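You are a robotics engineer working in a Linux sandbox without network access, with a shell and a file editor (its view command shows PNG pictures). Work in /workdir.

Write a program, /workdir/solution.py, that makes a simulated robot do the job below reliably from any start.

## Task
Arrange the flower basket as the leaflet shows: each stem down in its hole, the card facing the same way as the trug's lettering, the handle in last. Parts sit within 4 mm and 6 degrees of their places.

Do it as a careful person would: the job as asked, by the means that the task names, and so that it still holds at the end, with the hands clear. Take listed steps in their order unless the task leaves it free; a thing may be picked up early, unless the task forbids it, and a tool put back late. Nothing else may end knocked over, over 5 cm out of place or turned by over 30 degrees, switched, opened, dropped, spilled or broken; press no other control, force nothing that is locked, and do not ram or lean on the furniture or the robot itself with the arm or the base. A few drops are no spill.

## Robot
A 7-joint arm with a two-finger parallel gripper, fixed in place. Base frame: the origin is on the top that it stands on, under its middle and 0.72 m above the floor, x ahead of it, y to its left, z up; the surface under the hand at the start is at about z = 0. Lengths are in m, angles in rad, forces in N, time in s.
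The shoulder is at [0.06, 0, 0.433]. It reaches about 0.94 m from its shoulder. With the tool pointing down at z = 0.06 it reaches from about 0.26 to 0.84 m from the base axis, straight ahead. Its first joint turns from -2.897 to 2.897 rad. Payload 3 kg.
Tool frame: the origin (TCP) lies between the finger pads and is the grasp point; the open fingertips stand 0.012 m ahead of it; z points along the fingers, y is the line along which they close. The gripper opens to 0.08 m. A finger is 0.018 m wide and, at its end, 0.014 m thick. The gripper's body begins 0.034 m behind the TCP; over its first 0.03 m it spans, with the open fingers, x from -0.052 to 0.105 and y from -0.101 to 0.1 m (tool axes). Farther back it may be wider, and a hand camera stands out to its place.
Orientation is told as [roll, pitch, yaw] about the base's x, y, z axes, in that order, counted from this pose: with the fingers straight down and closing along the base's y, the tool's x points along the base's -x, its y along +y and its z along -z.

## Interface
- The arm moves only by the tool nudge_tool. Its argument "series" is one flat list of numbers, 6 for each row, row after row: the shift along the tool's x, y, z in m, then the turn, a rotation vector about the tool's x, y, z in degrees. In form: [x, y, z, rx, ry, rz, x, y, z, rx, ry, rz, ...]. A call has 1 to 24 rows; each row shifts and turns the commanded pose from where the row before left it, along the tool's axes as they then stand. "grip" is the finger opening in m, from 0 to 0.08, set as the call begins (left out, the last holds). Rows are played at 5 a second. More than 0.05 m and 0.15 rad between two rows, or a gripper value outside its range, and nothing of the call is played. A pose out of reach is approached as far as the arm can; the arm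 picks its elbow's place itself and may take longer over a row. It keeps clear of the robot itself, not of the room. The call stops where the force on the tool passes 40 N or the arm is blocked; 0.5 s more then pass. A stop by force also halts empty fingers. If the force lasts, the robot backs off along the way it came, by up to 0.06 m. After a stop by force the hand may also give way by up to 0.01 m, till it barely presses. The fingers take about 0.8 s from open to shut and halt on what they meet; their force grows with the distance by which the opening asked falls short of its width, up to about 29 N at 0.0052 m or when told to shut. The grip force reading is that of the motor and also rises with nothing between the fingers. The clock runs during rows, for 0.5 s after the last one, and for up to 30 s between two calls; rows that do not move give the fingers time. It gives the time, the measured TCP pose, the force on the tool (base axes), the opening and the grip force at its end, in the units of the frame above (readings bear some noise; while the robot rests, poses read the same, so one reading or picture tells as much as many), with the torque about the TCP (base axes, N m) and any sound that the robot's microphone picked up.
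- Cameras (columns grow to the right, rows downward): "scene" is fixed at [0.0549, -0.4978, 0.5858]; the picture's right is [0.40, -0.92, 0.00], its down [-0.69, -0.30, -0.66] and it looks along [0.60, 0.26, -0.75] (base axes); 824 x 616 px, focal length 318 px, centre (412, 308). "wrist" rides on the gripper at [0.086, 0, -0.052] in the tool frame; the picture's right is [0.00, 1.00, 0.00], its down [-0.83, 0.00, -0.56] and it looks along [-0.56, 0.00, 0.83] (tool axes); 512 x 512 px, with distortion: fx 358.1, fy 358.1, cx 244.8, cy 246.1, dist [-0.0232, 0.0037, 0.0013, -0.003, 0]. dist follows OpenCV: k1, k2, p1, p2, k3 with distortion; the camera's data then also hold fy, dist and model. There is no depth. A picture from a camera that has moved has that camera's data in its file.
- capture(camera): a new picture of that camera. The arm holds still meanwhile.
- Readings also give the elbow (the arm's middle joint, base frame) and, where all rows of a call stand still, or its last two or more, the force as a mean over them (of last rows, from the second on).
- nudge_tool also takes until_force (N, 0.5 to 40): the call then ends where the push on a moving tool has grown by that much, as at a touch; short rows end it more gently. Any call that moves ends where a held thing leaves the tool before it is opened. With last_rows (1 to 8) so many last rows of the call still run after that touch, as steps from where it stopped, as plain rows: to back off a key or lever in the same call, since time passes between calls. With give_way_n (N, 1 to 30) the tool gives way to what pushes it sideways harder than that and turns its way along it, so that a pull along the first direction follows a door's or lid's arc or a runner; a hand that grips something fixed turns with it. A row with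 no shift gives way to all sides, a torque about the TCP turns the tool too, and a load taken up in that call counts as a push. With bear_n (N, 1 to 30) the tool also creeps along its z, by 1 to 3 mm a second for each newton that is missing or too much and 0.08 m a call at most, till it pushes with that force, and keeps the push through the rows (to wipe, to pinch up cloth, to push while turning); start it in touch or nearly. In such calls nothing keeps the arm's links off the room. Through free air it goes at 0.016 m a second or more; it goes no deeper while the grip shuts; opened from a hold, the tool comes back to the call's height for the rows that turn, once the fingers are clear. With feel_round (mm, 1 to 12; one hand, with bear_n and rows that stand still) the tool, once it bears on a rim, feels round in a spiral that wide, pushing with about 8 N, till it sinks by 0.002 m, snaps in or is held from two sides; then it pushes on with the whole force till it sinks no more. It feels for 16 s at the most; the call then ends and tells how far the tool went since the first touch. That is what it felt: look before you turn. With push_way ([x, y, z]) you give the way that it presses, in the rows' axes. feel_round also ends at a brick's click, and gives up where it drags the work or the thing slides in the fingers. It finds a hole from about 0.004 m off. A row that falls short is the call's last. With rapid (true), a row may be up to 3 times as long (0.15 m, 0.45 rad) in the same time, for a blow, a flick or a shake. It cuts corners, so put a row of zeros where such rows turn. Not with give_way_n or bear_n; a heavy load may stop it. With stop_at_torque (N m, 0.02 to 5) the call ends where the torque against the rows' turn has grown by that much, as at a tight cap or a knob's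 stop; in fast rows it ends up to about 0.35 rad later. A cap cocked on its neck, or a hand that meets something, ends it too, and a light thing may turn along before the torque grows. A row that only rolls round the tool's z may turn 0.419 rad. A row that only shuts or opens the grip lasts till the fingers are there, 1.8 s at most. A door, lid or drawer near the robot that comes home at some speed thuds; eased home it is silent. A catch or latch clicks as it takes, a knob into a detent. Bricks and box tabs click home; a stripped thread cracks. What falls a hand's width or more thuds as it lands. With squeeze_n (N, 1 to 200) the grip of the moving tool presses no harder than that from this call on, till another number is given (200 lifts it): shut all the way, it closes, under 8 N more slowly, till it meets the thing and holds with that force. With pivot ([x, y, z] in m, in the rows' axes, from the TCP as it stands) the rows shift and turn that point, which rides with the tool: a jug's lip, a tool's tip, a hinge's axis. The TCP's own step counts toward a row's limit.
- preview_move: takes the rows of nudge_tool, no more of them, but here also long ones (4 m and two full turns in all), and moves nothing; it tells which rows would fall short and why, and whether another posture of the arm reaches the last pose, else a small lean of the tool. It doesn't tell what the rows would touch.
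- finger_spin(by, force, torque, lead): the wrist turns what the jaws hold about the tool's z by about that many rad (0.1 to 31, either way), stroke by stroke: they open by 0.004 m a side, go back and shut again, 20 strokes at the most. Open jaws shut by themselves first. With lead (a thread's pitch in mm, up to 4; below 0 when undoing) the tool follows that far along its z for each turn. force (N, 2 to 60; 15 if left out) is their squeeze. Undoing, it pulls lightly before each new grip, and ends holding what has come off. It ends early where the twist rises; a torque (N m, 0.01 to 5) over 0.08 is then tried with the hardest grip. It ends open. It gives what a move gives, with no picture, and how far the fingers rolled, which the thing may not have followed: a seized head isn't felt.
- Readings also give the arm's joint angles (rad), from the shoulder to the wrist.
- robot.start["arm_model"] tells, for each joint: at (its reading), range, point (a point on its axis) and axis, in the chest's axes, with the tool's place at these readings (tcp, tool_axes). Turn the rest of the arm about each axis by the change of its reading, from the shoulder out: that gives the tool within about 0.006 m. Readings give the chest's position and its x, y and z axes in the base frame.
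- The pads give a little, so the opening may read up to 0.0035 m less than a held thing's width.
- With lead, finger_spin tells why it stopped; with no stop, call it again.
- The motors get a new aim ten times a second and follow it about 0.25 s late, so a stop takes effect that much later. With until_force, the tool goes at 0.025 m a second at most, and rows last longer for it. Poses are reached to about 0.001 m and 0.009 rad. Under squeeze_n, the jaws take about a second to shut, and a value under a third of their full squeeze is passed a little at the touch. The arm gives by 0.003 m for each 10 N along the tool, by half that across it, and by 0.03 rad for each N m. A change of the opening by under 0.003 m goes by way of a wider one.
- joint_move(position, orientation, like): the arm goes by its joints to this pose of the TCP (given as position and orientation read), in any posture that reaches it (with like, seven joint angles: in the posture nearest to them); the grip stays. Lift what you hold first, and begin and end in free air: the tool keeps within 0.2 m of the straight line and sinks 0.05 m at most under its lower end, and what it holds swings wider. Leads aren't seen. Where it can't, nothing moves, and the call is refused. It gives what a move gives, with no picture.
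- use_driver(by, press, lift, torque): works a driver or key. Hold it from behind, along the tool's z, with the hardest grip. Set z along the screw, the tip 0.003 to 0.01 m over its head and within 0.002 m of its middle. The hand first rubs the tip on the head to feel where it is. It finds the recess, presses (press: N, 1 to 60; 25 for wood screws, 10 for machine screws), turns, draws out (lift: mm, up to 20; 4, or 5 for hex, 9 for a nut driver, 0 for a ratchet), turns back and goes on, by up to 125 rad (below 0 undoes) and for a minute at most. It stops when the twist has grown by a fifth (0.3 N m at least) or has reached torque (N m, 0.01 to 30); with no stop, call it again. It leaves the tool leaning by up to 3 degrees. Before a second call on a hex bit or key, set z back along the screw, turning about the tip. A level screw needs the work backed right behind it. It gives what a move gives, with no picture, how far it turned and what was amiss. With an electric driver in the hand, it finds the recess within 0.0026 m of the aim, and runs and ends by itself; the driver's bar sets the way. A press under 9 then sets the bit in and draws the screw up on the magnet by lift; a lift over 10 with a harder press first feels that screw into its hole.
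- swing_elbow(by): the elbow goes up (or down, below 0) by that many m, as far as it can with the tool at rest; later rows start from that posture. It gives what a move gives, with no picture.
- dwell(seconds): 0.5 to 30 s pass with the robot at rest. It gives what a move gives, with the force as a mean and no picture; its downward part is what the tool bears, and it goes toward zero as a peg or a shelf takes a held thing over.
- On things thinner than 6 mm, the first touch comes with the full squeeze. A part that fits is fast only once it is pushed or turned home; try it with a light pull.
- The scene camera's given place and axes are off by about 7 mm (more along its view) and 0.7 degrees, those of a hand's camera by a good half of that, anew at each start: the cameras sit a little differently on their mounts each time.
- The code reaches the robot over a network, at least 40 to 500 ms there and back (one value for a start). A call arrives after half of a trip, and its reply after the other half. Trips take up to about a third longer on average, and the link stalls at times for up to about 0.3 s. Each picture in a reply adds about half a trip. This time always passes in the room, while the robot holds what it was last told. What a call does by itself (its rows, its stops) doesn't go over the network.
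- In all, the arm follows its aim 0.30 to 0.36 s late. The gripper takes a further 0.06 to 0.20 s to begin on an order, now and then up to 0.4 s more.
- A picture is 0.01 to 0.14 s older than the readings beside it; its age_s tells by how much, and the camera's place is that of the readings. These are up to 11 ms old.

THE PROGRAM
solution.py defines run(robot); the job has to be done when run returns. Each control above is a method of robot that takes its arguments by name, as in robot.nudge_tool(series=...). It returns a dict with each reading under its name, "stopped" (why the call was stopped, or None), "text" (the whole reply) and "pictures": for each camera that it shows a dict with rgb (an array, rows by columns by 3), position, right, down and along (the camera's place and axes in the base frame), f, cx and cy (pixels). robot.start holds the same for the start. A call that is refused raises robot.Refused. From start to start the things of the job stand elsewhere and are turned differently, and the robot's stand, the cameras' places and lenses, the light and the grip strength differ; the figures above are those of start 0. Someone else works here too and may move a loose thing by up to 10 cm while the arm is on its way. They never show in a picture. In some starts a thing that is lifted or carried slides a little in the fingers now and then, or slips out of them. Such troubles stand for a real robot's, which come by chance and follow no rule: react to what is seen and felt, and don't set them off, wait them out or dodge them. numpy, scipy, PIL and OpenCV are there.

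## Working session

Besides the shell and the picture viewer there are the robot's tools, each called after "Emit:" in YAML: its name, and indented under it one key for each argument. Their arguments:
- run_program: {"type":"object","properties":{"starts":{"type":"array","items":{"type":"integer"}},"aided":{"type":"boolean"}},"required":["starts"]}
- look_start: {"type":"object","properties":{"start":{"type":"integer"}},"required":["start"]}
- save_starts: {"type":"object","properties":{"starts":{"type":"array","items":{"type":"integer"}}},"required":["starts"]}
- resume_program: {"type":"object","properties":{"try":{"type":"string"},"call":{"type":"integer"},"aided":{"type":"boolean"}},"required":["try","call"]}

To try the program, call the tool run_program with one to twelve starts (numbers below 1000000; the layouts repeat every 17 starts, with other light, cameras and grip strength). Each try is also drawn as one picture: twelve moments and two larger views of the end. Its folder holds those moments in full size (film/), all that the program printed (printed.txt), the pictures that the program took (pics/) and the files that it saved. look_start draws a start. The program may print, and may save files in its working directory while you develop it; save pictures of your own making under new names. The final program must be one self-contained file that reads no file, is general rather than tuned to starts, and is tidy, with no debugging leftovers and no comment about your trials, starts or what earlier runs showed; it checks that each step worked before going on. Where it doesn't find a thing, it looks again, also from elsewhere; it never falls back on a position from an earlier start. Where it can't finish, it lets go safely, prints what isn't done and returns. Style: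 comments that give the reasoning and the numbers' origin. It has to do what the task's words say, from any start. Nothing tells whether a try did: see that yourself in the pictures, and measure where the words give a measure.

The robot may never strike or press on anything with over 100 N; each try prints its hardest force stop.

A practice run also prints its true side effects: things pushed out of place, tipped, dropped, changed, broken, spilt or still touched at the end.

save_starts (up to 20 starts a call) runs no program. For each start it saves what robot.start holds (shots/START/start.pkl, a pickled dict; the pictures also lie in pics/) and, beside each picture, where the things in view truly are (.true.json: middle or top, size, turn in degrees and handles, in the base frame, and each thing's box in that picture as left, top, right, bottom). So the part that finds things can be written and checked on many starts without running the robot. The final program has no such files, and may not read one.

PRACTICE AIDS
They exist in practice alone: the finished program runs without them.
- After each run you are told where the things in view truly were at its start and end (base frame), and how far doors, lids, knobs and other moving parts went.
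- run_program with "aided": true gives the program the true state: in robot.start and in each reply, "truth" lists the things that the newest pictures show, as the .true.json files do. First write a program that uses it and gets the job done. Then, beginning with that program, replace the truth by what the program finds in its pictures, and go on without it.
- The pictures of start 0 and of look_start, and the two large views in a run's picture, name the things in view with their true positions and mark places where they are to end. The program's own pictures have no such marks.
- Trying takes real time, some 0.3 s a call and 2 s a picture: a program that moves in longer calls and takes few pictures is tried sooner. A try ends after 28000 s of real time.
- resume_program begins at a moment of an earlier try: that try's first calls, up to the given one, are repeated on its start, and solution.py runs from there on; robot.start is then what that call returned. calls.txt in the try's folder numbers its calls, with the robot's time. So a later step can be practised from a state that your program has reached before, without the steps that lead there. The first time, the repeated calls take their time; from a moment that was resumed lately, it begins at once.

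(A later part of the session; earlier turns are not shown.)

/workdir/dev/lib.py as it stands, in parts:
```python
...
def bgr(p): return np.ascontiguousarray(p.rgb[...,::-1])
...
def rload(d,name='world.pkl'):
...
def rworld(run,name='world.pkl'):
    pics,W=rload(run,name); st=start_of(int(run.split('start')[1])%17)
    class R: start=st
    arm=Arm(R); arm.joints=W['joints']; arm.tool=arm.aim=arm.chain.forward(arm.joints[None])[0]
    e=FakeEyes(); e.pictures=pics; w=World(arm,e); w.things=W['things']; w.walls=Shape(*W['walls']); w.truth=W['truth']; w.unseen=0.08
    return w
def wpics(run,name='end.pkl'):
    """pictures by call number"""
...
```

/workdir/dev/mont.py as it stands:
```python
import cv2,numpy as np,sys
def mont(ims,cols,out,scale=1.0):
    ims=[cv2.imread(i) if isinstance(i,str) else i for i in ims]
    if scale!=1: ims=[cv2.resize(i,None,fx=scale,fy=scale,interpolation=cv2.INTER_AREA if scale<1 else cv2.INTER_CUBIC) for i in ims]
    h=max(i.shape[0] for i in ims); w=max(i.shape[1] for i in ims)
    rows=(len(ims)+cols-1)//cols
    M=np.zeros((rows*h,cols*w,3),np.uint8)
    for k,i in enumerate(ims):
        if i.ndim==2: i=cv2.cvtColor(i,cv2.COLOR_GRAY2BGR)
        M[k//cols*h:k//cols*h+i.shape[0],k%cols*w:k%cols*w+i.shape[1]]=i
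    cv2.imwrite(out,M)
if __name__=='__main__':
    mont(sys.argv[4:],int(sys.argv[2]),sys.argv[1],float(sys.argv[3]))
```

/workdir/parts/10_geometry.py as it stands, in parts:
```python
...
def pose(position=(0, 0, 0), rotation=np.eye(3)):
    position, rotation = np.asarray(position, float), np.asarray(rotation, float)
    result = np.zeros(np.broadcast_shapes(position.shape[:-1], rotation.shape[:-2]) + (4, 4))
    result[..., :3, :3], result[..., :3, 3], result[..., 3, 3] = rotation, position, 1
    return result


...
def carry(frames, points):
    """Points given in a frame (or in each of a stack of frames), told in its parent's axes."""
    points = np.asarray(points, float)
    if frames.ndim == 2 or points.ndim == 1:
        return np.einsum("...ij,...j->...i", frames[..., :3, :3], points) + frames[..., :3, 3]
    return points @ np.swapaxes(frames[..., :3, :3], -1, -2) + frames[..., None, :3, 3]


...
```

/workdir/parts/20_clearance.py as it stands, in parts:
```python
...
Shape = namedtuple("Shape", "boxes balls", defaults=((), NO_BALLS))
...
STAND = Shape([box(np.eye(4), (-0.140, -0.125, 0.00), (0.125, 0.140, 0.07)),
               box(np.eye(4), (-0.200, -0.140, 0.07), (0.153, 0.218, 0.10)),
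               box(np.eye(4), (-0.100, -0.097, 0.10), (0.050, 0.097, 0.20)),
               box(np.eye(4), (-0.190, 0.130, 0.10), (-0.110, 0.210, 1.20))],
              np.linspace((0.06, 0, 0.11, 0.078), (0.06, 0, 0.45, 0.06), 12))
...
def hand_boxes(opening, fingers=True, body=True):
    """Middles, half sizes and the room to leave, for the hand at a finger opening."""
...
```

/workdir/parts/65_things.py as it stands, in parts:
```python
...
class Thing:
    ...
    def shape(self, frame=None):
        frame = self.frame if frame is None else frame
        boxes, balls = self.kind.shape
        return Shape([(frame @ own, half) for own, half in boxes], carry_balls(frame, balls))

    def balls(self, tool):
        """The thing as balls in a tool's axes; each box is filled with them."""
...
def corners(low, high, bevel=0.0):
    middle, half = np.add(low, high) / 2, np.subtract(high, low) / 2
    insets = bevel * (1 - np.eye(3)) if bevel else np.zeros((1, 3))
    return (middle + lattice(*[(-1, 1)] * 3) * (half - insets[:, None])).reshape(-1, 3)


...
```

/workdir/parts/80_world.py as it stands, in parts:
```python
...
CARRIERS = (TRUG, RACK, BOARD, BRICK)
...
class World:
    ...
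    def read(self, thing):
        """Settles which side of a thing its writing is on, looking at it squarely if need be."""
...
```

```bash
cd /workdir; cat parts/72_search.py; cat dev/lib.py; cat dev/x_exp.py | head -80; cat dev/lg.sh; ls runs | tail -30; ls dev
```

```text
# ---------------------------------------------------------------------------------------------
# Searching pictures for a kind of thing.
# ---------------------------------------------------------------------------------------------


def evidence(pictures, colour, points):
    """How well points fit a colour, over the pictures that show them; near ones count more."""
    total, count = np.zeros(points.shape[:-1]), np.zeros(points.shape[:-1])
    for picture in pictures:
        pixels = picture.pixels(points)
        weight = picture.sample(picture.clear, pixels) * np.minimum(picture.scale(points) / 700, 2)
        total += weight * picture.sample(picture.mask(colour), pixels)
        count += weight
    # What one picture alone shows is less sure than what several agree on.
    return (total + 0.05) / (count + 0.25)


def score(kind, frames, pictures):
    """Near 1 for a pose that fits the pictures well; near 0 if any of the marks does not."""
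    total = 1.0
    for colour, inner, outer in kind.marks:
        fit = evidence(pictures, colour, carry(frames, np.concatenate([inner, outer])))
        spilt = fit[..., len(inner):].sum(-1) / max(len(outer), 1)
        total *= np.maximum(fit[..., :len(inner)].mean(-1) - spilt, 0) + 0.02
    return total ** (1 / len(kind.marks))


def showing(pictures, point, within=0.9):
    """The pictures that have a point in view, nearest first."""
    near = [each for each in pictures if each.shows(each.pixels(point)) and norm(each.eye - point) < within]
    return sorted(near, key=lambda each: norm(each.eye - point))


def climb(kind, frame, pictures):
    """The best pose near a frame and its score, by random trials in ever smaller steps."""
    chance, anchor = np.random.default_rng(0), pose(kind.anchor[1])
    steps = (0.003,) * 3 + (0.06,) * 3 if kind.anchor[2] else (0.006, 0.006, 0, 0, 0, 0.04)
    for size in (1, 1, 0.7, 0.5, 0.35, 0.25):
        trials = chance.normal(size=(120, 6)) * steps * size
        trials[0] = 0
        frames = frame @ anchor @ pose(trials[:, :3], spin(trials[:, 3:])) @ inverse(anchor)
        scores = score(kind, frames, pictures)
        frame = frames[scores.argmax()]
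    return scores.max(), frame


def blob_seeds(kind, pictures, possible):
    """Places where several pictures agree on a patch of the anchor's colour and size."""
    colours, anchor, radius = kind.anchor
    heights, found = np.arange(0.005, anchor[2] + 0.06, 0.005), [np.zeros((0, 3))]
    for picture, colour in itertools.product(pictures, colours):
        patches = cv2.morphologyEx(picture.mask(colour) & picture.clear, cv2.MORPH_CLOSE, disc(2))
        _, _, stats, middles = cv2.connectedComponentsWithStats((patches > 127).astype(np.uint8))
        for area, ray in zip(stats[1:, 4], picture.rays(middles[1:])):
            if ray[2] < -0.3 and area > 12:
                places = picture.eye + ray * ((heights - picture.eye[2]) / ray[2])[:, None]
                size = area / (np.pi * (radius * picture.scale(places)) ** 2)
                found.append(places[(size > 0.04) & (size < 5)])
    places = np.concatenate(found)
    places = places[possible(places)]
    probes = places[:, None] + np.concatenate([0.3 * radius * cone(1.5, count=4), 2.2 * radius * cone(1.5, count=8)])
    fit = sum(evidence(pictures, colour, probes) for colour in colours)
    # Something of the same colour may lie close by on one side.
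    return best_apart(places, fit[:, :4].mean(1) - np.sort(fit[:, 4:])[:, :6].mean(1), 0.2, 0.022, 14)


def best_apart(places, scores, level, apart, most):
    """The best-scoring places, no two of them nearer than apart."""
    chosen, scores = [], scores.copy()
    while len(chosen) < most and scores.max(initial=0) > level:
        chosen.append(places[scores.argmax()])
        scores[norm(places - chosen[-1]) < apart] = 0
    return chosen


def search(kind, pictures, possible):
    """Things of a kind that the pictures show, each with its score, best first."""
    colours, anchor, radius = kind.anchor
    if radius:
        groups = [seed[None] for seed in blob_seeds(kind, pictures, possible)]
    else:
        # A big thing stands flat: try it on every second cell that has its colour on it or next to it.
        places = GROUND + anchor[2] * UP
        coloured = ndimage.binary_dilation(sum(evidence(pictures, colour, places) for colour in colours) > 0.5)
        places = places[::2, ::2][coloured[::2, ::2]]
        places = places[possible(places)]
        if not len(places):
            return []
        rough = replace(kind, marks=[(colour, inner[::2], outer[::2]) for colour, inner, outer in kind.marks])
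        scores = np.max([score(rough, pose(places - turn @ anchor, turn), pictures)
                         for turn in kind.turns[::2]], 0)
        groups = [places[norm(places - seed) < 0.03] for seed in best_apart(places, scores, 0.2, 0.06, 5)]
    found = []
    for places in groups:
        near = showing(pictures, places[0])[:6]
        frames = pose(places[:, None] - kind.turns @ anchor, kind.turns).reshape(-1, 4, 4)
        frames = frames[frames[:, 2, 3] > -0.006]
        if near and len(frames):
            fit, frame = climb(kind, frames[score(kind, frames, near).argmax()], near)
            found.append((fit, Thing(kind, frame)))
    chosen = []
    for fit, thing in sorted(found, key=lambda each: -each[0]):
        if all(norm(thing.anchor - other.anchor) > 1.5 * (radius or 0.08) for _, other in chosen):
            chosen.append((fit, thing))
    return chosen


def search_leaflet(pictures, others):
    """The leaflet's likeliest pose and its score. It has the other things just in front of it, the
    first of them within 0.5 m. Only its margin is blank, so it takes every cell to find it."""
    near = GROUND[norm(GROUND - others[0]) < 0.5]
    places = near[evidence(pictures, "pale", near + 0.01 * UP) > 0.3]
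    frames = pose(places[:, None], LEAFLET.turns).reshape(-1, 4, 4)
    frames = frames[(carry(inverse(frames), others)[..., 1] < 0).all(1)]
    if not len(frames):
        return []
    fit, frame = climb(LEAFLET, frames[score(LEAFLET, frames, pictures).argmax()], pictures)
    return [(fit, Thing(LEAFLET, frame))]


def tell_board(board, pictures):
    """Settles which board it is and which way round: rails and blocks are of a redder wood."""
    grid = lattice(np.linspace(-0.13, 0.13, 27), np.linspace(-0.09, 0.09, 37), 0.032)
    red, count = np.zeros(len(grid)), np.full(len(grid), 1e-6)
    for picture in showing(pictures, board.frame[:3, 3], 0.65):
        pixels = picture.pixels(carry(board.frame, grid))
        r, g, b = picture.sample(picture.balanced(), pixels).T
        weight = picture.shows(pixels) * picture.sample(picture.mask("wood"), pixels)
        red += weight * np.clip((r - g) / np.maximum(r - b, 1e-3), 0, 1)
        count += weight
    seen = count > 0.5
    red = red[seen] / count[seen] - np.mean(red[seen] / count[seen])
    fits = []
    for kind, turn in itertools.product((RACK, BOARD), (np.eye(4), HALF_TURN)):
        raised = Obstacles([Thing(kind, turn).shape()]).point_gap(grid[seen]) < 0
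        fits.append((unit(red) @ unit(raised - raised.mean()), kind, board.frame @ turn))
    fit, board.kind, board.frame = max(fits, key=lambda each: each[0])
    return fit


def tell_front(thing, pictures):
    """Turns a thing's frame so that its writing is on the -y side; tells whether the pictures
    settle that. From one 2 mm to the next along a line of writing the shade changes by 7 % or
    more, on a blank side by under 3 %."""
    (half, depth, height), votes = thing.kind.writing, []
    line = lattice(np.arange(-half, half, 0.002), -depth, height + np.linspace(-0.004, 0.004, 5))
    for sign, frame in ((1, thing.frame), (-1, thing.frame @ HALF_TURN)):
        points = carry(frame, line)
        for picture in pictures:
            pixels = picture.pixels(points)
            facing = -frame[:3, 1] @ unit(picture.eye - points[0]) * picture.scale(points[0])
            if facing > 550 and picture.shows(pixels).all():
                shade = np.log(picture.sample(picture.balanced(), pixels).sum(1)).reshape(-1, 5)
                change = np.median(np.abs(np.diff(shade, axis=0)).max(1))
                votes.append(sign * np.clip((change - 0.045) / 0.03, -0.5, 1))
    if sum(votes) < 0:
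        thing.frame = thing.frame @ HALF_TURN
    return abs(sum(votes)) > 0.4
import glob,pickle,json,sys,os,time
sys.path.insert(0,'/workdir/dev')
from mont import mont
for f in sorted(glob.glob('/workdir/parts/*.py')): exec(compile(open(f).read(),f,'exec'))
np.set_printoptions(suppress=True,linewidth=200,precision=4)
def blank_fingers(picture, tool, width):
    for middle, half, _ in zip(*hand_boxes(width, body=False)): picture.blank(carry(tool, corners(middle - half, middle + half)))
def start_of(i): return pickle.load(open(f'/workdir/shots/{i}/start.pkl','rb'))
DATA={int(d.split('start')[1].split('/')[0]):d for d in sorted(glob.glob('/workdir/runs/00[89]_start*/data.pkl'))}
def load(i):
    S=pickle.load(open(DATA[i],'rb')); w=Camera(); pics=[]; T=[]
    for s in S:
        s['data']['rgb']=cv2.imdecode(s['data']['rgb'],1)
        if s['cam']=='wrist':
            p=Picture(s['data'],w); p.tool=s['tool']; p.width=s['width']; p.tag=s['tag']; p.joints=s['joints']; blank_fingers(p,p.tool,p.width); pics.append(p)
        for t in s['truth']:
            if not any(t['name']==u['name'] and norm(np.subtract(t['centre'],u['centre']))<0.004 for u in T): T.append(t)
    return pics,T
def tframe(T,name):
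    t=[t for t in T if name in t['name']][0]; return flat_pose(*t['centre'][:2],np.radians(t['yaw']),t['foot_top_z'][0])
def bgr(p): return np.ascontiguousarray(p.rgb[...,::-1])
def crop(im,c,r,z=1):
    M=np.array([[z,0,r*z-c[0]*z],[0,z,r*z-c[1]*z]],float); return cv2.warpAffine(im,M,(int(2*r*z),int(2*r*z)),flags=cv2.INTER_CUBIC)
def cload(i):
    pics,T=load(i); pics[0].camera.error=pickle.load(open('/workdir/dev/cal.pkl','rb'))[i]; return pics,T
def rect(p,frame,u,v,xr,yr,res,grid=0.01,gain=1.0):
    """plane through frame's origin spanned by local axes u,v"""
    X,Y=np.meshgrid(np.arange(xr[0],xr[1],res),np.arange(yr[1],yr[0],-res))
    P=carry(frame,X[...,None]*np.array(u,float)+Y[...,None]*np.array(v,float))
    im=cv2.remap(bgr(p),p.pixels(P).astype(np.float32),None,cv2.INTER_CUBIC)
    im=np.clip(im*gain,0,255).astype(np.uint8)
    if grid:
        for x in np.arange(np.ceil(xr[0]/grid),xr[1]/grid):
            c=int(round((x*grid-xr[0])/res)); cv2.line(im,(c,0),(c,5),(0,255,255))
            if x%2==0: cv2.putText(im,'%d'%round(x*grid*1000),(c-10,15),0,0.3,(0,255,255))
            for y in np.arange(np.ceil(yr[0]/grid),yr[1]/grid):
                r=int(round((yr[1]-y*grid)/res)); im[min(r,im.shape[0]-1),min(c,im.shape[1]-1)]=(0,255,255)
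        for y in np.arange(np.ceil(yr[0]/grid),yr[1]/grid):
            r=int(round((yr[1]-y*grid)/res)); cv2.line(im,(0,r),(5,r),(0,255,255))
            if y%2==0: cv2.putText(im,'%d'%round(y*grid*1000),(6,r+3),0,0.3,(0,255,255))
    return im
KN={'trug':TRUG,'brick':BRICK,'flower board':RACK,'handle board':BOARD,'leaflet':LEAFLET,'cane':HANDLE,'card':CARD,'red':RED_ROSE,'pink':PINK_ROSE,'daisy':DAISY,'sunfl':SUNFLOWER,'laven':LAVENDER}
MID={'trug':(0,0,.025),'brick':(0,0,.029),'flower board':(0,0,.017),'handle board':(0,0,.018),'leaflet':(0,.0965,.133),'cane':(0,0,.101),'card':(0,0,.037),'red':(0,0,.036),'pink':(0,0,.036),'daisy':(0,0,.054),'sunfl':(0,0,.071),'laven':(0,0,.0725)}
def terr(T,n,th):
    c=carry(th.frame,MID[n]); L=[t for t in T if n in t['name'] or ('board' in n and 'board' in t['name'])]
    if not L: return None,None
    t=min(L,key=lambda t:norm(c-t['centre'])); return c-t['centre'],t
PAL={'blue':(255,100,0),'green':(0,200,0),'wood':(40,90,140),'yellow':(0,255,255),'purple':(255,0,160),'pink':(200,150,255),'red':(0,0,255),'pale':(255,255,255)}
def maskim(p):
    im=np.zeros(p.rgb.shape,np.float32)
    for k,c in PAL.items():
        m=p.mask(k)[...,None]/255.; im=im*(1-m)+m*np.array(c)
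    return (im*(p.clear[...,None]>0)).astype(np.uint8)
def draw(im,p,th,col=(0,255,255)):
    pts,_,_=outline(th.kind.parts,th.frame,p)
    for x,y in p.pixels(pts):
        if 0<=x<im.shape[1]-1 and 0<=y<im.shape[0]-1: im[int(round(y)),int(round(x))]=col
    return im
KINDS={k.name:k for k in KN.values()}
def rload(d,name='world.pkl'):
    d=d if '/' in d else '/workdir/runs/'+d
    W=pickle.load(open(d+'/'+name,'rb')); cam=Camera(); cam.error=W['error']; cam.balance=W['balance']; pics=[]
    files=sorted(glob.glob(d+'/pics/*_wrist.png'),key=lambda f:int(os.path.basename(f).split('_')[0]))
    for m,f in zip(W['pics'],files[1:]):
        j=json.load(open(f[:-3]+'json')); j['rgb']=cv2.imread(f)[...,::-1]
        p=Picture(j,cam); p.__dict__.update(m); blank_fingers(p,p.tool,p.width); pics.append(p)
    W['things']=[Thing(KINDS[n],f) for n,f in W['things']]
    return pics,W
def zoom(p,th,size=250,margin=1.25,mask=False,gain=1.0,col=(0,255,255),pts=None):
    px=p.pixels(th.points if pts is None else pts); c=(px.min(0)+px.max(0))/2; r=min(max((px.max(0)-px.min(0)).max()/2*margin,15),300); z=size/2/r
    M=np.array([[z,0,size/2-c[0]*z],[0,z,size/2-c[1]*z]]); im=cv2.warpAffine(maskim(p) if mask else np.clip(bgr(p)*gain,0,255).astype(np.uint8),M,(size,size),flags=cv2.INTER_CUBIC)
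    q=p.pixels(outline(th.kind.parts,th.frame,p)[0])@M[:,:2].T+M[:,2]
    for x,y in q: cv2.circle(im,(int(round(x)),int(round(y))),0,col,-1)
    cv2.putText(im,str(getattr(p,'call','')),(2,12),0,0.4,(255,255,255))
    return im
class FakeEyes: pass
def rworld(run,name='world.pkl'):
    pics,W=rload(run,name); st=start_of(int(run.split('start')[1])%17)
    class R: start=st
    arm=Arm(R); arm.joints=W['joints']; arm.tool=arm.aim=arm.chain.forward(arm.joints[None])[0]
    e=FakeEyes(); e.pictures=pics; w=World(arm,e); w.things=W['things']; w.walls=Shape(*W['walls']); w.truth=W['truth']; w.unseen=0.08
    return w
def wpics(run,name='end.pkl'):
    """pictures by call number"""
    d='/workdir/runs/'+run; W=pickle.load(open(d+'/'+name,'rb')); cam=Camera(); cam.error=W['error']; cam.balance=W['balance']; out={}
    files=sorted(glob.glob(d+'/pics/*_wrist.png'),key=lambda f:int(os.path.basename(f).split('_')[0]))[1:]
    js=[json.load(open(f[:-3]+'json')) for f in files]; i=0
    for m in W['pics']:
        eye=carry(m['tool'],(0.086,0,-0.052))
        while i<len(files) and norm(eye-js[i]['position'])>0.004: i+=1
        if i==len(files): break
        j=dict(js[i]); j['rgb']=cv2.imread(files[i])[...,::-1]; i+=1
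        p=Picture(j,cam); p.__dict__.update(m); blank_fingers(p,p.tool,p.width); out[m['call']]=p
    W['things']=[Thing(KINDS[n],f) for n,f in W['things']]
    return out,W
def held_thing(p,kind):
    src=np.concatenate([q.points for q in kind.parts]); dst=carry(p.tool,np.concatenate(p.held))
    R,_=Rotation.align_vectors(dst-dst.mean(0),src-src.mean(0)); R=R.as_matrix(); return Thing(kind,pose(dst.mean(0)-R@src.mean(0),R))

# experiment: a different short list of steps for each start, and a cap on the time
_run0=run
def run(robot):
    global STEPS
    k=_pickle.loads(_CACHE)[_key(robot.start)]['k']; S=STEPS
    lists=[(2,6,11),(4,8,9),(6,2,1),(8,4,11),(2,9,6),(9,1,4),(1,7,5),(7,3,11),(3,8,10),(5,11,7),(10,6,3),(11,5,8)]
    STEPS=(S[0],)+tuple(S[i] for i in lists[k%12])
    Job.save_hemmed_in=lambda s:None
    adv=Job.advance
    def advance(s,slot):
        if _S['t']>400: raise Trouble('time')
        return adv(s,slot)
    Job.advance=advance
    _run0(robot)
#!/bin/bash
# condensed log
grep -v "START\|FINAL\|guesses\|sweep\|gauge other" runs/$1/log.txt | sed -E 's/ z\[[^]]*\]//g; s/(stays) <[^>]*> /\1 /; s/(gauge) <[^>]*> /\1 /; s/  +/ /g; s/; the commanded po//; s/stopped nudge_tool stopped in/stop/; s/the force on the tool changed by as much as was asked/touch/' | cut -c1-${2:-200}
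011_start6
011_start7
011_start8
011_start9
012_start0
012_start4
013_start0
013_start1
013_start10
013_start11
013_start2
013_start3
013_start4
013_start5
013_start6
013_start7
013_start8
013_start9
014_start17
014_start19
014_start20
014_start21
014_start22
014_start23
014_start24
014_start25
014_start26
014_start27
014_start28
014_start35
TR.pkl
base.py
cal.pkl
ed.py
fin.py
found.pkl
lg.sh
lib.py
mk.sh
mkcache.py
mont.py
o1.py
o2.py
o3.py
t_big.py
t_cal.py
t_diag.py
t_dry.py
t_gauge.py
t_gauge2.py
t_gauge3.py
t_h1.py
t_map.py
t_parts.py
t_plan.py
t_prof.py
t_route.py
t_s1.py
t_search.py
t_stays.py
t_table.py
x_cache.py
x_census.py
x_exp.py
x_log.py
x_phys.py
x_run.py
x_survey.py
```

```bash
cd /workdir; grep -h REFUSED runs/014_*/log.txt | sed -E 's/\{.*//' | cut -d']' -f2- | sort | uniq -c | sort -rn | head; grep -c . runs/014_*/log.txt; for s in 17 21 24 25 26 27 28; do echo == $s; grep -a "MISHAP\|EXC\|undone" runs/014_start$s/log.txt runs/014_start$s/printed.txt | cut -d: -f2- | cut -c1-110 | head -12; done
```

```text
     41  REFUSED joint_move it found no way there; nothing moved 
runs/014_start17/log.txt:320
runs/014_start19/log.txt:39
runs/014_start20/log.txt:45
runs/014_start21/log.txt:756
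runs/014_start22/log.txt:45
runs/014_start23/log.txt:1055
runs/014_start24/log.txt:322
runs/014_start25/log.txt:102
runs/014_start26/log.txt:90
runs/014_start27/log.txt:162
runs/014_start28/log.txt:892
runs/014_start35/log.txt:249
== 17
undone 0 cpu 255 calls 565
== 21
[182|430|93] MISHAP the fingers did not get the pink rose
[270|654|126] MISHAP the fingers did not get the pink rose
[288|698|134] MISHAP the fingers did not get the pink rose
[309|746|143] MISHAP the fingers did not get the pink rose
[326|789|150] MISHAP the fingers did not get the pink rose
[345|834|159] MISHAP the fingers did not get the pink rose
[376|913|173] MISHAP the pink rose is not where it was put
[412|999|188] MISHAP the fingers did not get the pink rose
[474|1154|214] MISHAP the red rose is no longer where it was
[736|1832|343] MISHAP the fingers did not get the sunflower
[825|2046|383] MISHAP no sunflower was found
[924|2285|425] MISHAP no sunflower was found
== 24
[231|514|126] MISHAP the fingers did not get the pink rose
[323|724|161] MISHAP the fingers did not get the red rose
[339|757|168] MISHAP the fingers did not get the red rose
[357|791|175] MISHAP the fingers did not get the red rose
[372|822|182] MISHAP the fingers did not get the red rose
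[387|854|189] MISHAP the fingers did not get the red rose
[405|891|196] MISHAP the fingers did not get the red rose
[420|921|203] MISHAP the fingers did not get the red rose
[435|951|209] MISHAP the fingers did not get the red rose
[450|980|215] MISHAP the fingers did not get the red rose
[465|1013|222] MISHAP the fingers did not get the red rose
EXC Trouble('a step failed too often')
== 25
[139|302|90] MISHAP the arm found no way
[139|302|90] MISHAP there is no room to set the card down as it is held
[139|302|90] MISHAP there is no room to set the card down as it is held
[139|302|90] MISHAP there is no room to set the card down as it is held
[139|302|90] MISHAP there is no room to set the card down as it is held
[139|302|90] MISHAP there is no room to set the card down as it is held
[139|302|90] MISHAP there is no room to set the card down as it is held
[139|302|90] MISHAP there is no room to set the card down as it is held
[139|302|90] MISHAP there is no room to set the card down as it is held
[139|302|90] MISHAP there is no room to set the card down as it is held
EXC Trouble('a step failed too often')
undone 11 cpu 90 calls 144
== 26
[91|236|119] MISHAP the arm found no way
[91|236|119] MISHAP there is no room to set the brick down as it is held
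[91|236|119] MISHAP there is no room to set the brick down as it is held
[91|236|119] MISHAP there is no room to set the brick down as it is held
[91|236|119] MISHAP there is no room to set the brick down as it is held
[91|236|119] MISHAP there is no room to set the brick down as it is held
[91|236|119] MISHAP there is no room to set the brick down as it is held
[91|236|119] MISHAP there is no room to set the brick down as it is held
[91|236|119] MISHAP there is no room to set the brick down as it is held
[91|236|119] MISHAP there is no room to set the brick down as it is held
EXC Trouble('a step failed too often')
undone 12 cpu 120 calls 95
== 27
[96|219|66] MISHAP the card is out of the hand's reach
[101|231|70] MISHAP the card is out of the hand's reach
[105|240|75] MISHAP the card is out of the hand's reach
[109|248|78] MISHAP the card is out of the hand's reach
[113|256|84] MISHAP the card is out of the hand's reach
[117|265|88] MISHAP the card is out of the hand's reach
[121|274|93] MISHAP the card is out of the hand's reach
[125|283|97] MISHAP the card is out of the hand's reach
[129|291|100] MISHAP the card is out of the hand's reach
[133|298|105] MISHAP the card is out of the hand's reach
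EXC Trouble('a step failed too often')
undone 11 cpu 107 calls 138
== 28
[171|390|93] MISHAP the pink rose is no longer where it was
[421|944|177] MISHAP the sunflower is no longer where it was
[570|1286|238] MISHAP no card was found
[728|1651|305] MISHAP no card was found
[860|1948|361] MISHAP no card was found
[988|2229|408] MISHAP no card was found
[1091|2458|452] MISHAP the sunflower is not in its place
[1240|2790|516] MISHAP no card was found
[1389|3118|572] MISHAP no card was found
[1542|3459|631] MISHAP no card was found
[1829|4095|1079] MISHAP the arm found no way
[1829|4095|1085] MISHAP the arm found no way
```

```bash
cd /workdir; grep -h REFUSED runs/014_*/log.txt | sed -E 's/REFUSED joint_move.*\{/ /; s/array//g; s/ +/ /g' | cut -c1-190 | awk '!s[substr($0,index($0,"position"))]++' | head -50
```

```text
[241|554|112] 'position': ([ 0.043, -0.45 , 0.219]), 'orientation': ([-0. , -0.96 , 0.524]), 'like': ([-1.94 , 0.478, 0.088, 2.073, 0.577, 1.408, -2.716])}
[245|563|113] 'position': ([ 0.011, -0.478, 0.441]), 'orientation': ([-0.134, -0.5 , 0.604]), 'like': ([-0.857, -0.076, -0.962, 2.092, 0.373, 1.398, -2.5 ])}
[321|744|139] 'position': ([ 0.115, -0.334, 0.256]), 'orientation': ([-0. , -1.134, 1.309]), 'like': ([-1.624, 0.383, 0.06 , 2.17 , 0.232, 1.702, -2.976])}
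[353|820|150] 'position': ([ 0.043, -0.516, 0.093]), 'orientation': ([ 0.191, -0. , 3.142]), 'like': ([-1.619, 0.608, 0.013, 2.373, 0.01 , -0.03 , 1.524])}
[202|479|107] 'position': ([ 0.393, -0.338, 0.076]), 'orientation': ([ 0. , 0. , -0.524]), 'like': ([-0.962, 0.599, 0.106, 2.38 , -0.349, 0.175, -0.006])}
[242|582|122] 'position': ([ 0.398, -0.064, 0.218]), 'orientation': ([ 0.014, -0.96 , -1.059]), 'like': ([ 1.121, -0.084, -1.029, 2.912, -1.812, 0.936, -3.479])}
[206|451|119] 'position': ([-0.162, -0.124, 0.89 ]), 'orientation': ([ 0.37 , -0.753, 2.041]), 'like': ([ 2.059, -1.262, 0.318, 1.718, 0.505, 1.769, 0.437])}
[435|937|210] 'position': ([ 0.004, -0.008, 0.944]), 'orientation': ([-1.406, -0.046, -1.565]), 'like': ([ 2.757, -1.515, -0.07 , 2.115, 0.411, 1.208, -1.822])}
[472|1013|221] 'position': ([0.9 , 0.156, 0.258]), 'orientation': ([ 0.508, 0.37 , -2.562]), 'like': ([ 0.311, 1.021, -0.153, 1.106, -0.46 , 0.572, -3.027])}
[536|1152|253] 'position': ([ 0.222, -0.4 , 0.298]), 'orientation': ([ 0.408, -0.304, -2.259]), 'like': ([-1.125, 0.015, 0.106, 2.417, 2.596, -0.258, -1.468])}
[540|1162|255] 'position': ([ 0.226, -0.461, 0.374]), 'orientation': ([ 0.599, 0.127, -2.419]), 'like': ([-1.315, -0.222, 0.1 , 2.607, 1.007, 0.388, 0.366])}
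[544|1170|257] 'position': ([ 0.165, -0.482, 0.406]), 'orientation': ([ 0.319, -0.725, -1.721]), 'like': ([-0.982, -0.283, -0.367, 2.792, 0.106, -0.164, 0.11 ])}
[581|1248|274] 'position': ([0.655, 0.546, 0.21 ]), 'orientation': ([ 0.067, -0.201, -0.599]), 'like': ([ 0.81 , 1.094, -0.06 , 0.949, -0.155, 1.001, 1.454])}
[622|1339|290] 'position': ([-0.025, 0.017, 0.876]), 'orientation': ([-0.2 , -0.679, -2.419]), 'like': ([-2.376, -1.258, -0.03 , 1.813, -0.258, 1.899, -0.077])}
[772|1663|355] 'position': ([0.539, 0.678, 0.273]), 'orientation': ([ 0.35 , 0.149, -1.617]), 'like': ([ 0.704, 1.033, 0.501, 1.048, -0.815, 0.931, -3.288])}
[775|1672|356] 'position': ([0.536, 0.652, 0.208]), 'orientation': ([ 0.057, 0.049, -0.611]), 'like': ([0.922, 1.157, 0.016, 0.817, 0.041, 1.112, 1.524])}
[779|1685|356] 'position': ([0.505, 0.712, 0.245]), 'orientation': ([ 0.55 , 0.339, -2.018]), 'like': ([ 1.193, 1.079, -0.181, 0.993, -0.546, 0.832, -2.714])}
[825|1787|378] 'position': ([0.009, 0.331, 0.896]), 'orientation': ([-0.835, -0.292, -2.743]), 'like': ([ 2.548, -0.941, -0.367, 1.849, -0.273, 1.3 , -1.277])}
[934|2018|425] 'position': ([0.817, 0.262, 0.259]), 'orientation': ([-0.214, -0.177, 2.344]), 'like': ([ 0.294, 0.982, -0.016, 1.026, 0.31 , 1.043, -2.184])}
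[972|2094|438] 'position': ([0.64 , 0.552, 0.21 ]), 'orientation': ([-0.182, 0.074, 2.388]), 'like': ([ 0.784, 0.989, -0.021, 1.159, -0.066, 0.809, -1.579])}
[1035|2232|467] 'position': ([0.14 , 0.041, 0.707]), 'orientation': ([-0.347, 0.047, 2.672]), 'like': ([ 1.756, -1.495, -0.045, 2.244, -0.336, 2.109, -1.148])}
[1045|2253|471] 'position': ([-0.017, -0.226, 0.866]), 'orientation': ([-0.784, -0.186, -2.431]), 'like': ([ 1.837, -1.425, 0.023, 1.465, 0.621, 2.295, -1.317])}
[1067|2304|484] 'position': ([ 0.338, -0.246, 0.695]), 'orientation': ([ 0.133, -0.737, -1.554]), 'like': ([-1.338, -1.041, 0.47 , 2.387, 0.141, 1.029, 0.538])}
[296|660|155] 'position': ([0.436, 0.075, 0.29 ]), 'orientation': ([-0.013, -1.134, 0.797]), 'like': ([ 0.146, -0.26 , -0.184, 2.941, 2.082, 0.822, -2.738])}
[131|286|85] 'position': ([0.36 , 0.253, 0.194]), 'orientation': ([-0. , -0.157, 0.117]), 'like': ([ 1.968, 0.24 , -1.063, 2.785, 0.643, 0.16 , 0.181])}
[86|220|112] 'position': ([0.396, 0.068, 0.138]), 'orientation': ([-0. , -0.067, -2.298]), 'like': ([ 1.102, 0.326, -0.673, 2.776, 0.808, 0.244, 1.949])}
[88|223|115] 'position': ([0.396, 0.006, 0.169]), 'orientation': ([-0. , -0.067, -2.298]), 'like': ([ 1.253, 0.196, -1.064, 2.86 , 0.507, 0.272, 1.997])}
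[190|428|101] 'position': ([0.476, 0.05 , 0.247]), 'orientation': ([ 0. , -0.785, 3.142]), 'like': ([ 0.062, 0.375, 0.029, 2.069, 0.056, 1.482, -3.075])}
[535|1190|223] 'position': ([-0.012, -0.183, 0.445]), 'orientation': ([-0.296, 0.679, -0.808]), 'like': ([-0.502, -1.247, -0.561, 2.818, -0.792, 2.213, -0.052])}
[547|1225|230] 'position': ([0.031, 0.282, 0.781]), 'orientation': ([-0.16 , -0.063, 2.593]), 'like': ([ 1.61 , -0.713, 0.046, 1.821, -0.013, 1.867, -0.945])}
[638|1443|269] 'position': ([-0.325, 0.199, 0.367]), 'orientation': ([-0.449, 0.227, 0.231]), 'like': ([ 0.925, 1.286, 1.763, 2.366, -0.759, 1.332, -3.335])}
[820|1852|342] 'position': ([ 0.005, -0.226, 0.649]), 'orientation': ([0.257, 0.481, 2.644]), 'like': ([ 2.413, -1.446, 0.276, 2.311, 0.943, 2.64 , 0.558])}
[1156|2600|473] 'position': ([0.124, 0.014, 0.7 ]), 'orientation': ([ 0.249, 0.322, -2.523]), 'like': ([ 2.548, -1.307, 0.043, 2.138, -0.335, 2.638, -1.436])}
[1168|2632|479] 'position': ([0.011, 0.089, 0.721]), 'orientation': ([0.098, 0.066, 2.11 ]), 'like': ([ 1.529, -1.101, 0.072, 2.064, 0.149, 2.28 , -0.458])}
[1675|3746|700] 'position': ([0.816, 0.089, 0.409]), 'orientation': ([ 0.761, -0.097, -2.316]), 'like': ([ 0.397, 0.542, -0.218, 1.526, -0.773, 0.839, -3.314])}
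[1678|3756|701] 'position': ([ 0.7 , -0.05 , 0.393]), 'orientation': ([ 0.066, -0.199, -0.6 ]), 'like': ([-0.081, 0.219, 0.011, 1.945, -0.065, 0.773, 0.566])}
[1828|4090|777] 'position': ([-0.288, 0.214, 0.336]), 'orientation': ([ 0.161, 0.392, -2.665]), 'like': ([-1.924, -1.283, -1.354, 2.266, -1.084, 1.95 , -0.052])}
[175|421|127] 'position': ([ 0.372, -0.01 , 0.193]), 'orientation': ([ 0. , -0.157, 0.682]), 'like': ([ 0.369, 0.234, -0.688, 2.619, -2.285, -0.372, 1.352])}
```

```bash
cd /workdir; for s in 25 26; do echo == $s; grep -a -B12 -m1 "MISHAP the arm found" runs/014_start$s/log.txt | sed -E 's/array//g; s/ +/ /g' | cut -c1-260; done; sed -n 125,140p runs/014_start25/calls.txt | cut -c1-200;  sed -n 82,93p runs/014_start26/calls.txt | cut -c1-200
```

```text
== 25
[111|243|76] above <brick [0.355 0.255 0.084] z[-0. -0. 1.] err[ 0.3 0.3 -0.7] dtilt-1 dyaw-0.2>
[113|250|76] felt <brick [0.355 0.256 0.042] z[-0. -0. 1.] err[ 0.4 -0.4 -0.4] dtilt-1 dyaw-0.2> [0.3 0.7] depth 37.4 of 0.038 [ 0.1 -0.6 -0.8]
[120|261|78] stays <trug [0.355 0.256 0.025] z[-0. 0. 1.] err[-0.3 -0.1 0. ] dtilt0 dyaw-0.2> <trug [0.355 0.256 0.025] z[0. 0. 1.] err[-0.2 -0.1 0. ] dtilt0 dyaw-0.3> 2 0.887 0.851 0.00033
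[120|261|78] stays <brick [0.355 0.256 0.041] z[0. 0. 1.] err[0.8 0.9 0. ] dtilt0 dyaw-0.3> <brick [0.354 0.255 0.041] z[-0. 0. 1.] err[0.3 0.4 0. ] dtilt0 dyaw-0.2> 2 0.886 0.565 0.000894
[120|261|79] stays <brick [0.354 0.255 0.041] z[-0. 0. 1.] err[0.3 0.4 0. ] dtilt0 dyaw-0.2> <brick [0.354 0.255 0.041] z[-0. 0. 1.] err[0.2 0.4 0. ] dtilt0 dyaw-0.2> 2 0.874 0.565 0.000118
[120|261|80] PLAN card in hole 3 of the front row 0.422 <card [ 0.423 -0.086 0.045] z[-0. 0.01 1. ] err[-1.6 -0.7 -0. ] dtilt-2 dyaw-1.1> 9/w40/z66/o58
[124|270|82] stays <card [ 0.423 -0.086 0.045] z[-0. 0.01 1. ] err[-1.6 -0.7 -0. ] dtilt-2 dyaw-1.1> <card [ 0.423 -0.086 0.045] z[-0.01 0.01 1. ] err[-1.6 -0.6 -0.1] dtilt-1 dyaw-0.7> 1 0.57 0.798 0.000307
[126|275|82] reached <card [ 0.423 -0.086 0.045] z[-0.01 0.01 1. ] err[-1.6 -0.6 -0.1] dtilt-1 dyaw-0.7> [-0.2 0.5 -0.5] [-0.2 0.4 -0.6]
[127|276|82] gripped 0.0396 0.04
[131|286|85] REFUSED joint_move it found no way there; nothing moved {'position': ([0.36 , 0.253, 0.194]), 'orientation': ([-0. , -0.157, 0.117]), 'like': ([ 1.968, 0.24 , -1.063, 2.785, 0.643, 0.16 , 0.181])}
[134|290|88] REFUSED joint_move it found no way there; nothing moved {'position': ([0.36 , 0.253, 0.194]), 'orientation': ([-0. , -0.157, 0.117]), 'like': ([ 1.968, 0.24 , -1.063, 2.785, 0.643, 0.16 , 0.181])}
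[137|296|90] REFUSED joint_move it found no way there; nothing moved {'position': ([0.36 , 0.253, 0.194]), 'orientation': ([-0. , -0.157, 0.117]), 'like': ([ 1.968, 0.24 , -1.063, 2.785, 0.643, 0.16 , 0.181])}
[139|302|90] MISHAP the arm found no way
== 26
[74|150|52] START <pink rose [0.769 0.32 0.023] z[-0.92 0.38 -0. ] err[-0.3 0.2 0. ] dtilt0>
[74|150|52] START <pink rose [0.509 0.268 0.044] z[ 0.03 -0.06 1. ] err[ 1. 0.4 -0.1] dtilt0>
[74|150|52] START <lavender [0.698 0.252 0.08 ] z[-0. 0. 1.] err[-1. -1.3 -0.5] dtilt-1>
[74|150|52] START <lavender [0.629 0.182 0.08 ] z[-0.01 0.01 1. ] err[ 0.7 1.2 -0.5] dtilt0>
[74|150|72] PLAN brick in the trug inf None None
[74|150|93] PLAN brick in the trug 1.6 <brick [ 0.139 -0.246 0.037] z[-0. -0. 1.] err[ 0.5 -0.8 -0. ] dtilt0 dyaw-0.4> 4/w54/z54/o80
[79|190|95] stays <brick [ 0.139 -0.246 0.037] z[-0. -0. 1.] err[ 0.5 -0.8 -0. ] dtilt0 dyaw-0.4> <brick [ 0.139 -0.246 0.037] z[-0. -0. 1.] err[ 0.5 -0.7 0. ] dtilt0 dyaw-0.3> 1 0.949 1 0.000281
[81|195|95] reached <brick [ 0.139 -0.246 0.037] z[-0. -0. 1.] err[ 0.5 -0.7 0. ] dtilt0 dyaw-0.3> [-0.3 1.2 -0.3] [-0.6 0. 0.1]
[82|197|95] gripped 0.0535 0.054
[86|220|112] REFUSED joint_move it found no way there; nothing moved {'position': ([0.396, 0.068, 0.138]), 'orientation': ([-0. , -0.067, -2.298]), 'like': ([ 1.102, 0.326, -0.673, 2.776, 0.808, 0.244, 1.949])}
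[88|223|115] REFUSED joint_move it found no way there; nothing moved {'position': ([0.396, 0.006, 0.169]), 'orientation': ([-0. , -0.067, -2.298]), 'like': ([ 1.253, 0.196, -1.064, 2.86 , 0.507, 0.272, 1.997])}
[90|229|119] REFUSED joint_move it found no way there; nothing moved {'position': ([0.396, 0.006, 0.169]), 'orientation': ([-0. , -0.067, -2.298]), 'like': ([ 1.253, 0.196, -1.064, 2.86 , 0.507, 0.272, 1.997])}
[91|236|119] MISHAP the arm found no way
125 273.3 s nudge_tool
126 275.1 s nudge_tool
127 276.4 s nudge_tool
128 279.1 s nudge_tool
129 280.8 s nudge_tool
130 286.0 s nudge_tool
131 288.6 s nudge_tool
132 290.2 s nudge_tool
133 295.0 s nudge_tool
134 296.5 s nudge_tool
135 300.9 s nudge_tool
136 302.5 s nudge_tool
137 308.2 s nudge_tool
138 310.5 s nudge_tool
139 312.1 s nudge_tool
140 314.6 s nudge_tool
82 197.2 s nudge_tool
83 201.0 s nudge_tool
84 219.1 s joint_move
85 220.5 s joint_move
86 223.1 s nudge_tool
87 228.7 s nudge_tool
88 235.8 s nudge_tool
89 240.9 s nudge_tool
90 242.0 s nudge_tool
91 244.4 s nudge_tool
92 246.1 s nudge_tool
```

```bash
cd /workdir; export OMP_NUM_THREADS=1; cat > tmp/v1.py <<'E'
exec(open('/workdir/dev/lib.py').read())
ims=[]
for run in ('014_start21','014_start24'):
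    pics,W=rload(run)
    L=open('/workdir/runs/%s/log.txt'%run).read().split('\n')
    for l in L:
        if 'LAY ANEW' in l or 'PLAN' in l and 'rose' in l: print(run,l[:170])
E
python3 -W ignore tmp/v1.py | head -60; ls shots/4/pics shots/7/pics
```

```text
014_start21 [174|410|92] PLAN pink rose in hole 2 of the front row inf None None
014_start21 [174|410|93] LAY ANEW <pink rose [0.538 0.081 0.015] z[-0.58  0.81  0.  ] err[-0.4 -0.4  0. ] dtilt-0> rim/w18/z63/o34R 2.24
014_start21 [192|455|100] PLAN pink rose in hole 2 of the front row inf None None
014_start21 [192|455|101] LAY ANEW <pink rose [ 0.221 -0.002  0.008] z[-0.83  0.54  0.17] err[-0.8 -0.3 -2.2] dtilt3> 90/w4/z34/o21 2.7
014_start21 [215|521|112] PLAN pink rose in hole 2 of the front row 0.593 <pink rose [ 0.393 -0.341  0.01 ] z[ 0.81 -0.53  0.24] err[-1.1 -0.4  0. ] dtilt-1> 55/w30/z63/o46
014_start21 [261|632|124] PLAN pink rose in hole 4 of the front row inf None None
014_start21 [261|632|125] LAY ANEW <pink rose [0.542 0.081 0.01 ] z[-0.58  0.78  0.24] err[-0.5 -0.7  0.1] dtilt-1> rim/w18/z63/o34R 2.92
014_start21 [278|672|132] PLAN pink rose in hole 4 of the front row inf None None
014_start21 [278|672|133] LAY ANEW <pink rose [0.543 0.081 0.01 ] z[-0.58  0.78  0.24] err[-0.4 -1.3  0.4] dtilt-1> rim/w18/z63/o34R 3.24
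014_start21 [300|725|141] PLAN pink rose in hole 4 of the front row inf None None
014_start21 [300|725|142] LAY ANEW <pink rose [0.557 0.087 0.01 ] z[-0.59  0.77  0.24] err[ 0.2 -0.8  1.3] dtilt-1> rim/w18/z63/o34R 3.83
014_start21 [317|765|148] PLAN pink rose in hole 4 of the front row inf None None
014_start21 [317|765|149] LAY ANEW <pink rose [0.553 0.085 0.011] z[-0.48  0.84  0.24] err[-0.3 -1.   1.5] dtilt-1> rim/w18/z63/o34R 4.13
014_start21 [335|809|155] PLAN pink rose in hole 4 of the front row inf None None
014_start21 [335|809|158] LAY ANEW <pink rose [0.547 0.087 0.015] z[-0.38  0.92 -0.  ] err[-0.6 -0.5  1. ] dtilt2> rim/w18/z63/o34R 2.88
014_start21 [355|858|165] PLAN pink rose in hole 4 of the front row inf None None
014_start21 [355|858|166] LAY ANEW <pink rose [0.545 0.087 0.01 ] z[-0.31  0.92  0.24] err[ 0.5 -1.   1.1] dtilt-1> 94/w18/z63/o35R 11
014_start21 [402|972|187] PLAN pink rose in hole 4 of the front row inf None None
014_start21 [402|972|188] LAY ANEW <pink rose [0.548 0.09  0.015] z[-0.46  0.89  0.  ] err[-0.4 -1.1  0. ] dtilt-0> rim/w18/z63/o34R 7.48
014_start21 [421|1020|194] PLAN pink rose in hole 4 of the front row inf None None
014_start21 [421|1020|196] LAY ANEW <pink rose [0.545 0.092 0.015] z[-0.39  0.92 -0.  ] err[-0.3 -1.4 -0. ] dtilt0> rim/w18/z63/o34R 3.61
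014_start21 [442|1076|206] PLAN pink rose in hole 4 of the front row 0.493 <pink rose [ 0.34  -0.288  0.01 ] z[ 0.85 -0.46  0.24] err[ 0.1 -0.8  1.2] dtilt-1> 45/w30/z63/o46
014_start21 [470|1140|212] PLAN red rose in hole 1 of the front row 1.96 <red rose [ 0.309 -0.071  0.015] z[-0.93 -0.37 -0.  ] err[ 0.5 -2.  -0.1] dtilt0> -90/w30/z63/o46
014_start21 [481|1170|221] PLAN red rose in hole 1 of the front row 1.91 <red rose [ 0.35  -0.132  0.015] z[-0.94  0.34 -0.  ] err[-0.6 -0.9 -0. ] dtilt0> -90/w30/z63/o46
014_start21 [520|1258|229] PLAN red rose in hole 5 of the front row inf None None
014_start21 [520|1258|230] LAY ANEW <red rose [0.469 0.124 0.015] z[0.42 0.91 0.  ] err[-1.1 -0.2 -0.1] dtilt-0> 75/w4/z34/o21 2.11
014_start21 [540|1310|240] PLAN red rose in hole 5 of the front row 0.676 <red rose [ 0.413 -0.285  0.01 ] z[ 0.85 -0.47  0.24] err[-0.2 -1.4  0.2] dtilt-1> 35/w30/z63/o46
014_start21 [593|1448|256] LAY ANEW <daisy [0.327 0.085 0.02 ] z[-0.8   0.57  0.19] err[-0.5 -1.1 -0.2] dtilt-0> rim/w13/z102/o29R 2.11
014_start24 [178|396|107] PLAN pink rose in hole 2 of the front row inf None None
014_start24 [178|396|110] LAY ANEW <pink rose [0.211 0.338 0.015] z[ 0.75 -0.66  0.  ] err[-0.6 -0.6  0. ] dtilt-0> -90/w30/z63/o46 1.28
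014_start24 [197|441|119] PLAN pink rose in hole 2 of the front row 0.831 <pink rose [0.06  0.529 0.015] z[ 0.  1. -0.] err[-0.9  0.2 -0. ] dtilt0> 45/w30/z63/o46
014_start24 [221|493|124] PLAN pink rose in hole 4 of the front row inf None None
014_start24 [221|493|125] LAY ANEW <pink rose [0.183 0.134 0.015] z[-0.68 -0.73  0.  ] err[-0.4  0.2  0.1] dtilt-0> -119/w18/z63/o47R 4.16
014_start24 [242|534|131] PLAN pink rose in hole 4 of the front row inf None None
014_start24 [242|534|135] LAY ANEW <pink rose [0.181 0.117 0.015] z[-1.   -0.02 -0.  ] err[-0.4 -0.1 -0. ] dtilt0> 120/w4/z34/o20R 1.91
014_start24 [262|585|144] PLAN pink rose in hole 4 of the front row 0.627 <pink rose [0.04  0.517 0.01 ] z[-0.84  0.49  0.24] err[-0.7  0.5 -0.1] dtilt-1> 45/w30/z63/o46
014_start24 [285|633|152] PLAN red rose in hole 1 of the front row 1.88 <red rose [0.163 0.524 0.015] z[ 0.65 -0.76 -0.  ] err[-0.1  0.4 -0. ] dtilt0> 65/w30/z63/o46
014_start24 [311|696|159] PLAN red rose in hole 5 of the front row inf None None
014_start24 [311|696|160] LAY ANEW <red rose [0.247 0.537 0.023] z[-0.01 -1.   -0.  ] err[ 0.2  0.5 -0.1] dtilt0> rim/w18/z63/o34R 2.28
014_start24 [331|740|167] PLAN red rose in hole 5 of the front row inf None None
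014_start24 [331|740|168] LAY ANEW <red rose [0.249 0.539 0.016] z[-0.07 -0.95  0.29] err[ 0.6 -0.2 -2.3] dtilt-4> rim/w18/z63/o34R 2.68
014_start24 [348|773|173] PLAN red rose in hole 5 of the front row inf None None
014_start24 [348|773|175] LAY ANEW <red rose [0.247 0.537 0.023] z[ 0.01 -1.   -0.  ] err[-0.9 -0.2 -0. ] dtilt0> rim/w18/z63/o34R 2.23
014_start24 [364|803|180] PLAN red rose in hole 5 of the front row inf None None
014_start24 [364|803|181] LAY ANEW <red rose [0.246 0.538 0.023] z[ 0.04 -1.    0.  ] err[-0.6 -0.1  0. ] dtilt-0> rim/w18/z63/o34R 2.32
014_start24 [379|837|187] PLAN red rose in hole 5 of the front row inf None None
014_start24 [379|837|188] LAY ANEW <red rose [0.252 0.54  0.023] z[-0.02 -1.   -0.  ] err[-1.2  0.6  1.9] dtilt3> rim/w18/z63/o34R 2.56
014_start24 [397|873|194] PLAN red rose in hole 5 of the front row inf None None
014_start24 [397|873|195] LAY ANEW <red rose [0.253 0.543 0.018] z[-0.09 -0.97  0.24] err[-0.7  0.3  0.2] dtilt-1> rim/w18/z63/o34R 2.63
014_start24 [412|905|201] PLAN red rose in hole 5 of the front row inf None None
014_start24 [412|905|203] LAY ANEW <red rose [0.249 0.544 0.018] z[ 0.05 -0.97  0.24] err[-1.7  0.5  0. ] dtilt-1> rim/w18/z63/o34R 2.58
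014_start24 [427|936|207] PLAN red rose in hole 5 of the front row inf None None
014_start24 [427|936|209] LAY ANEW <red rose [0.251 0.542 0.023] z[ 0.06 -1.   -0.  ] err[-0.4  1.  -0. ] dtilt0> rim/w18/z63/o34R 2.52
014_start24 [442|964|213] PLAN red rose in hole 5 of the front row inf None None
014_start24 [442|964|215] LAY ANEW <red rose [0.253 0.553 0.016] z[ 0.07 -0.85  0.52] err[ 1.   0.5 -1.9] dtilt-18> rim/w18/z63/o34R 3
014_start24 [457|995|220] PLAN red rose in hole 5 of the front row inf None None
014_start24 [457|995|221] LAY ANEW <red rose [0.252 0.553 0.016] z[-0.03 -0.93  0.37] err[-0.2 -0.2 -2.4] dtilt-9> rim/w18/z63/o34R 3
shots/4/pics:
000_scene.json
000_scene.png
000_scene.true.json
000_wrist.json
000_wrist.png
000_wrist.true.json

shots/7/pics:
000_scene.json
000_scene.png
000_scene.true.json
000_wrist.json
000_wrist.png
000_wrist.true.json
```

```bash
cd /workdir; export OMP_NUM_THREADS=1; cat >> dev/lib.py <<'E'
def topmap(things,c,r=0.3,size=500,walls=None,extra=()):
    im=np.full((size,size,3),60,np.uint8); s=size/2/r
    P=lambda p:(np.column_stack([size/2-(p[:,1]-c[1])*s,size/2-(p[:,0]-c[0])*s])).round().astype(np.int32)
    COL={'trug':(200,120,40),'brick':(40,160,40),'red rose':(0,0,255),'pink rose':(200,150,255),'daisy':(255,255,255),'sunflower':(0,230,255),'lavender':(255,60,170),'handle':(60,140,200),'card':(220,220,220),'leaflet':(180,180,180)}
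    items=[(STAND,(110,110,110))]+([(walls,(30,30,90))] if walls else [])+[(t.shape(),COL.get(t.kind.name,(70,110,150))) for t in sorted(things,key=lambda t:t.kind not in CARRIERS)]+[(e,(0,255,0)) for e in extra]
    for sh,col in items:
        for f,h in sh.boxes:
            H=cv2.convexHull(P(carry(f,corners(-h,h))))
            if col!=(0,255,0): cv2.fillConvexPoly(im,H,col)
            cv2.polylines(im,[H],True,(0,0,0) if col!=(0,255,0) else col,1)
        for b,p in zip(sh.balls,P(sh.balls[:,:3])): cv2.circle(im,tuple(map(int,p)),max(int(b[3]*s),1),col,-1)
    return im
def handshape(tool,opening):
    m,h,_=hand_boxes(opening); return Shape(list(zip(tool@pose(m),h)))
E
cat > tmp/v1.py <<'E'
exec(open('/workdir/dev/lib.py').read())
ims=[]
for run,c,call in (('014_start21',(0.54,0.08),176),('014_start24',(0.247,0.537),313)):
    w=rworld(run); ims.append(topmap(w.things,c,0.33,500,w.walls))
    P,_=wpics(run); k=min([k for k in P if k>=call]); ims.append(cv2.resize(bgr(P[k]),(500,500)))
cv2.imwrite('tmp/a.png',np.vstack([np.hstack(ims[:2]),np.hstack(ims[2:])]))
E
python3 -W ignore tmp/v1.py
```

```text
Traceback (most recent call last):
  File "/workdir/tmp/v1.py", line 5, in <module>
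    P,_=wpics(run); k=min([k for k in P if k>=call]); ims.append(cv2.resize(bgr(P[k]),(500,500)))
        ~~~~~^^^^^
  File "<string>", line 85, in wpics
FileNotFoundError: [Errno 2] No such file or directory: '/workdir/runs/014_start21/end.pkl'
```

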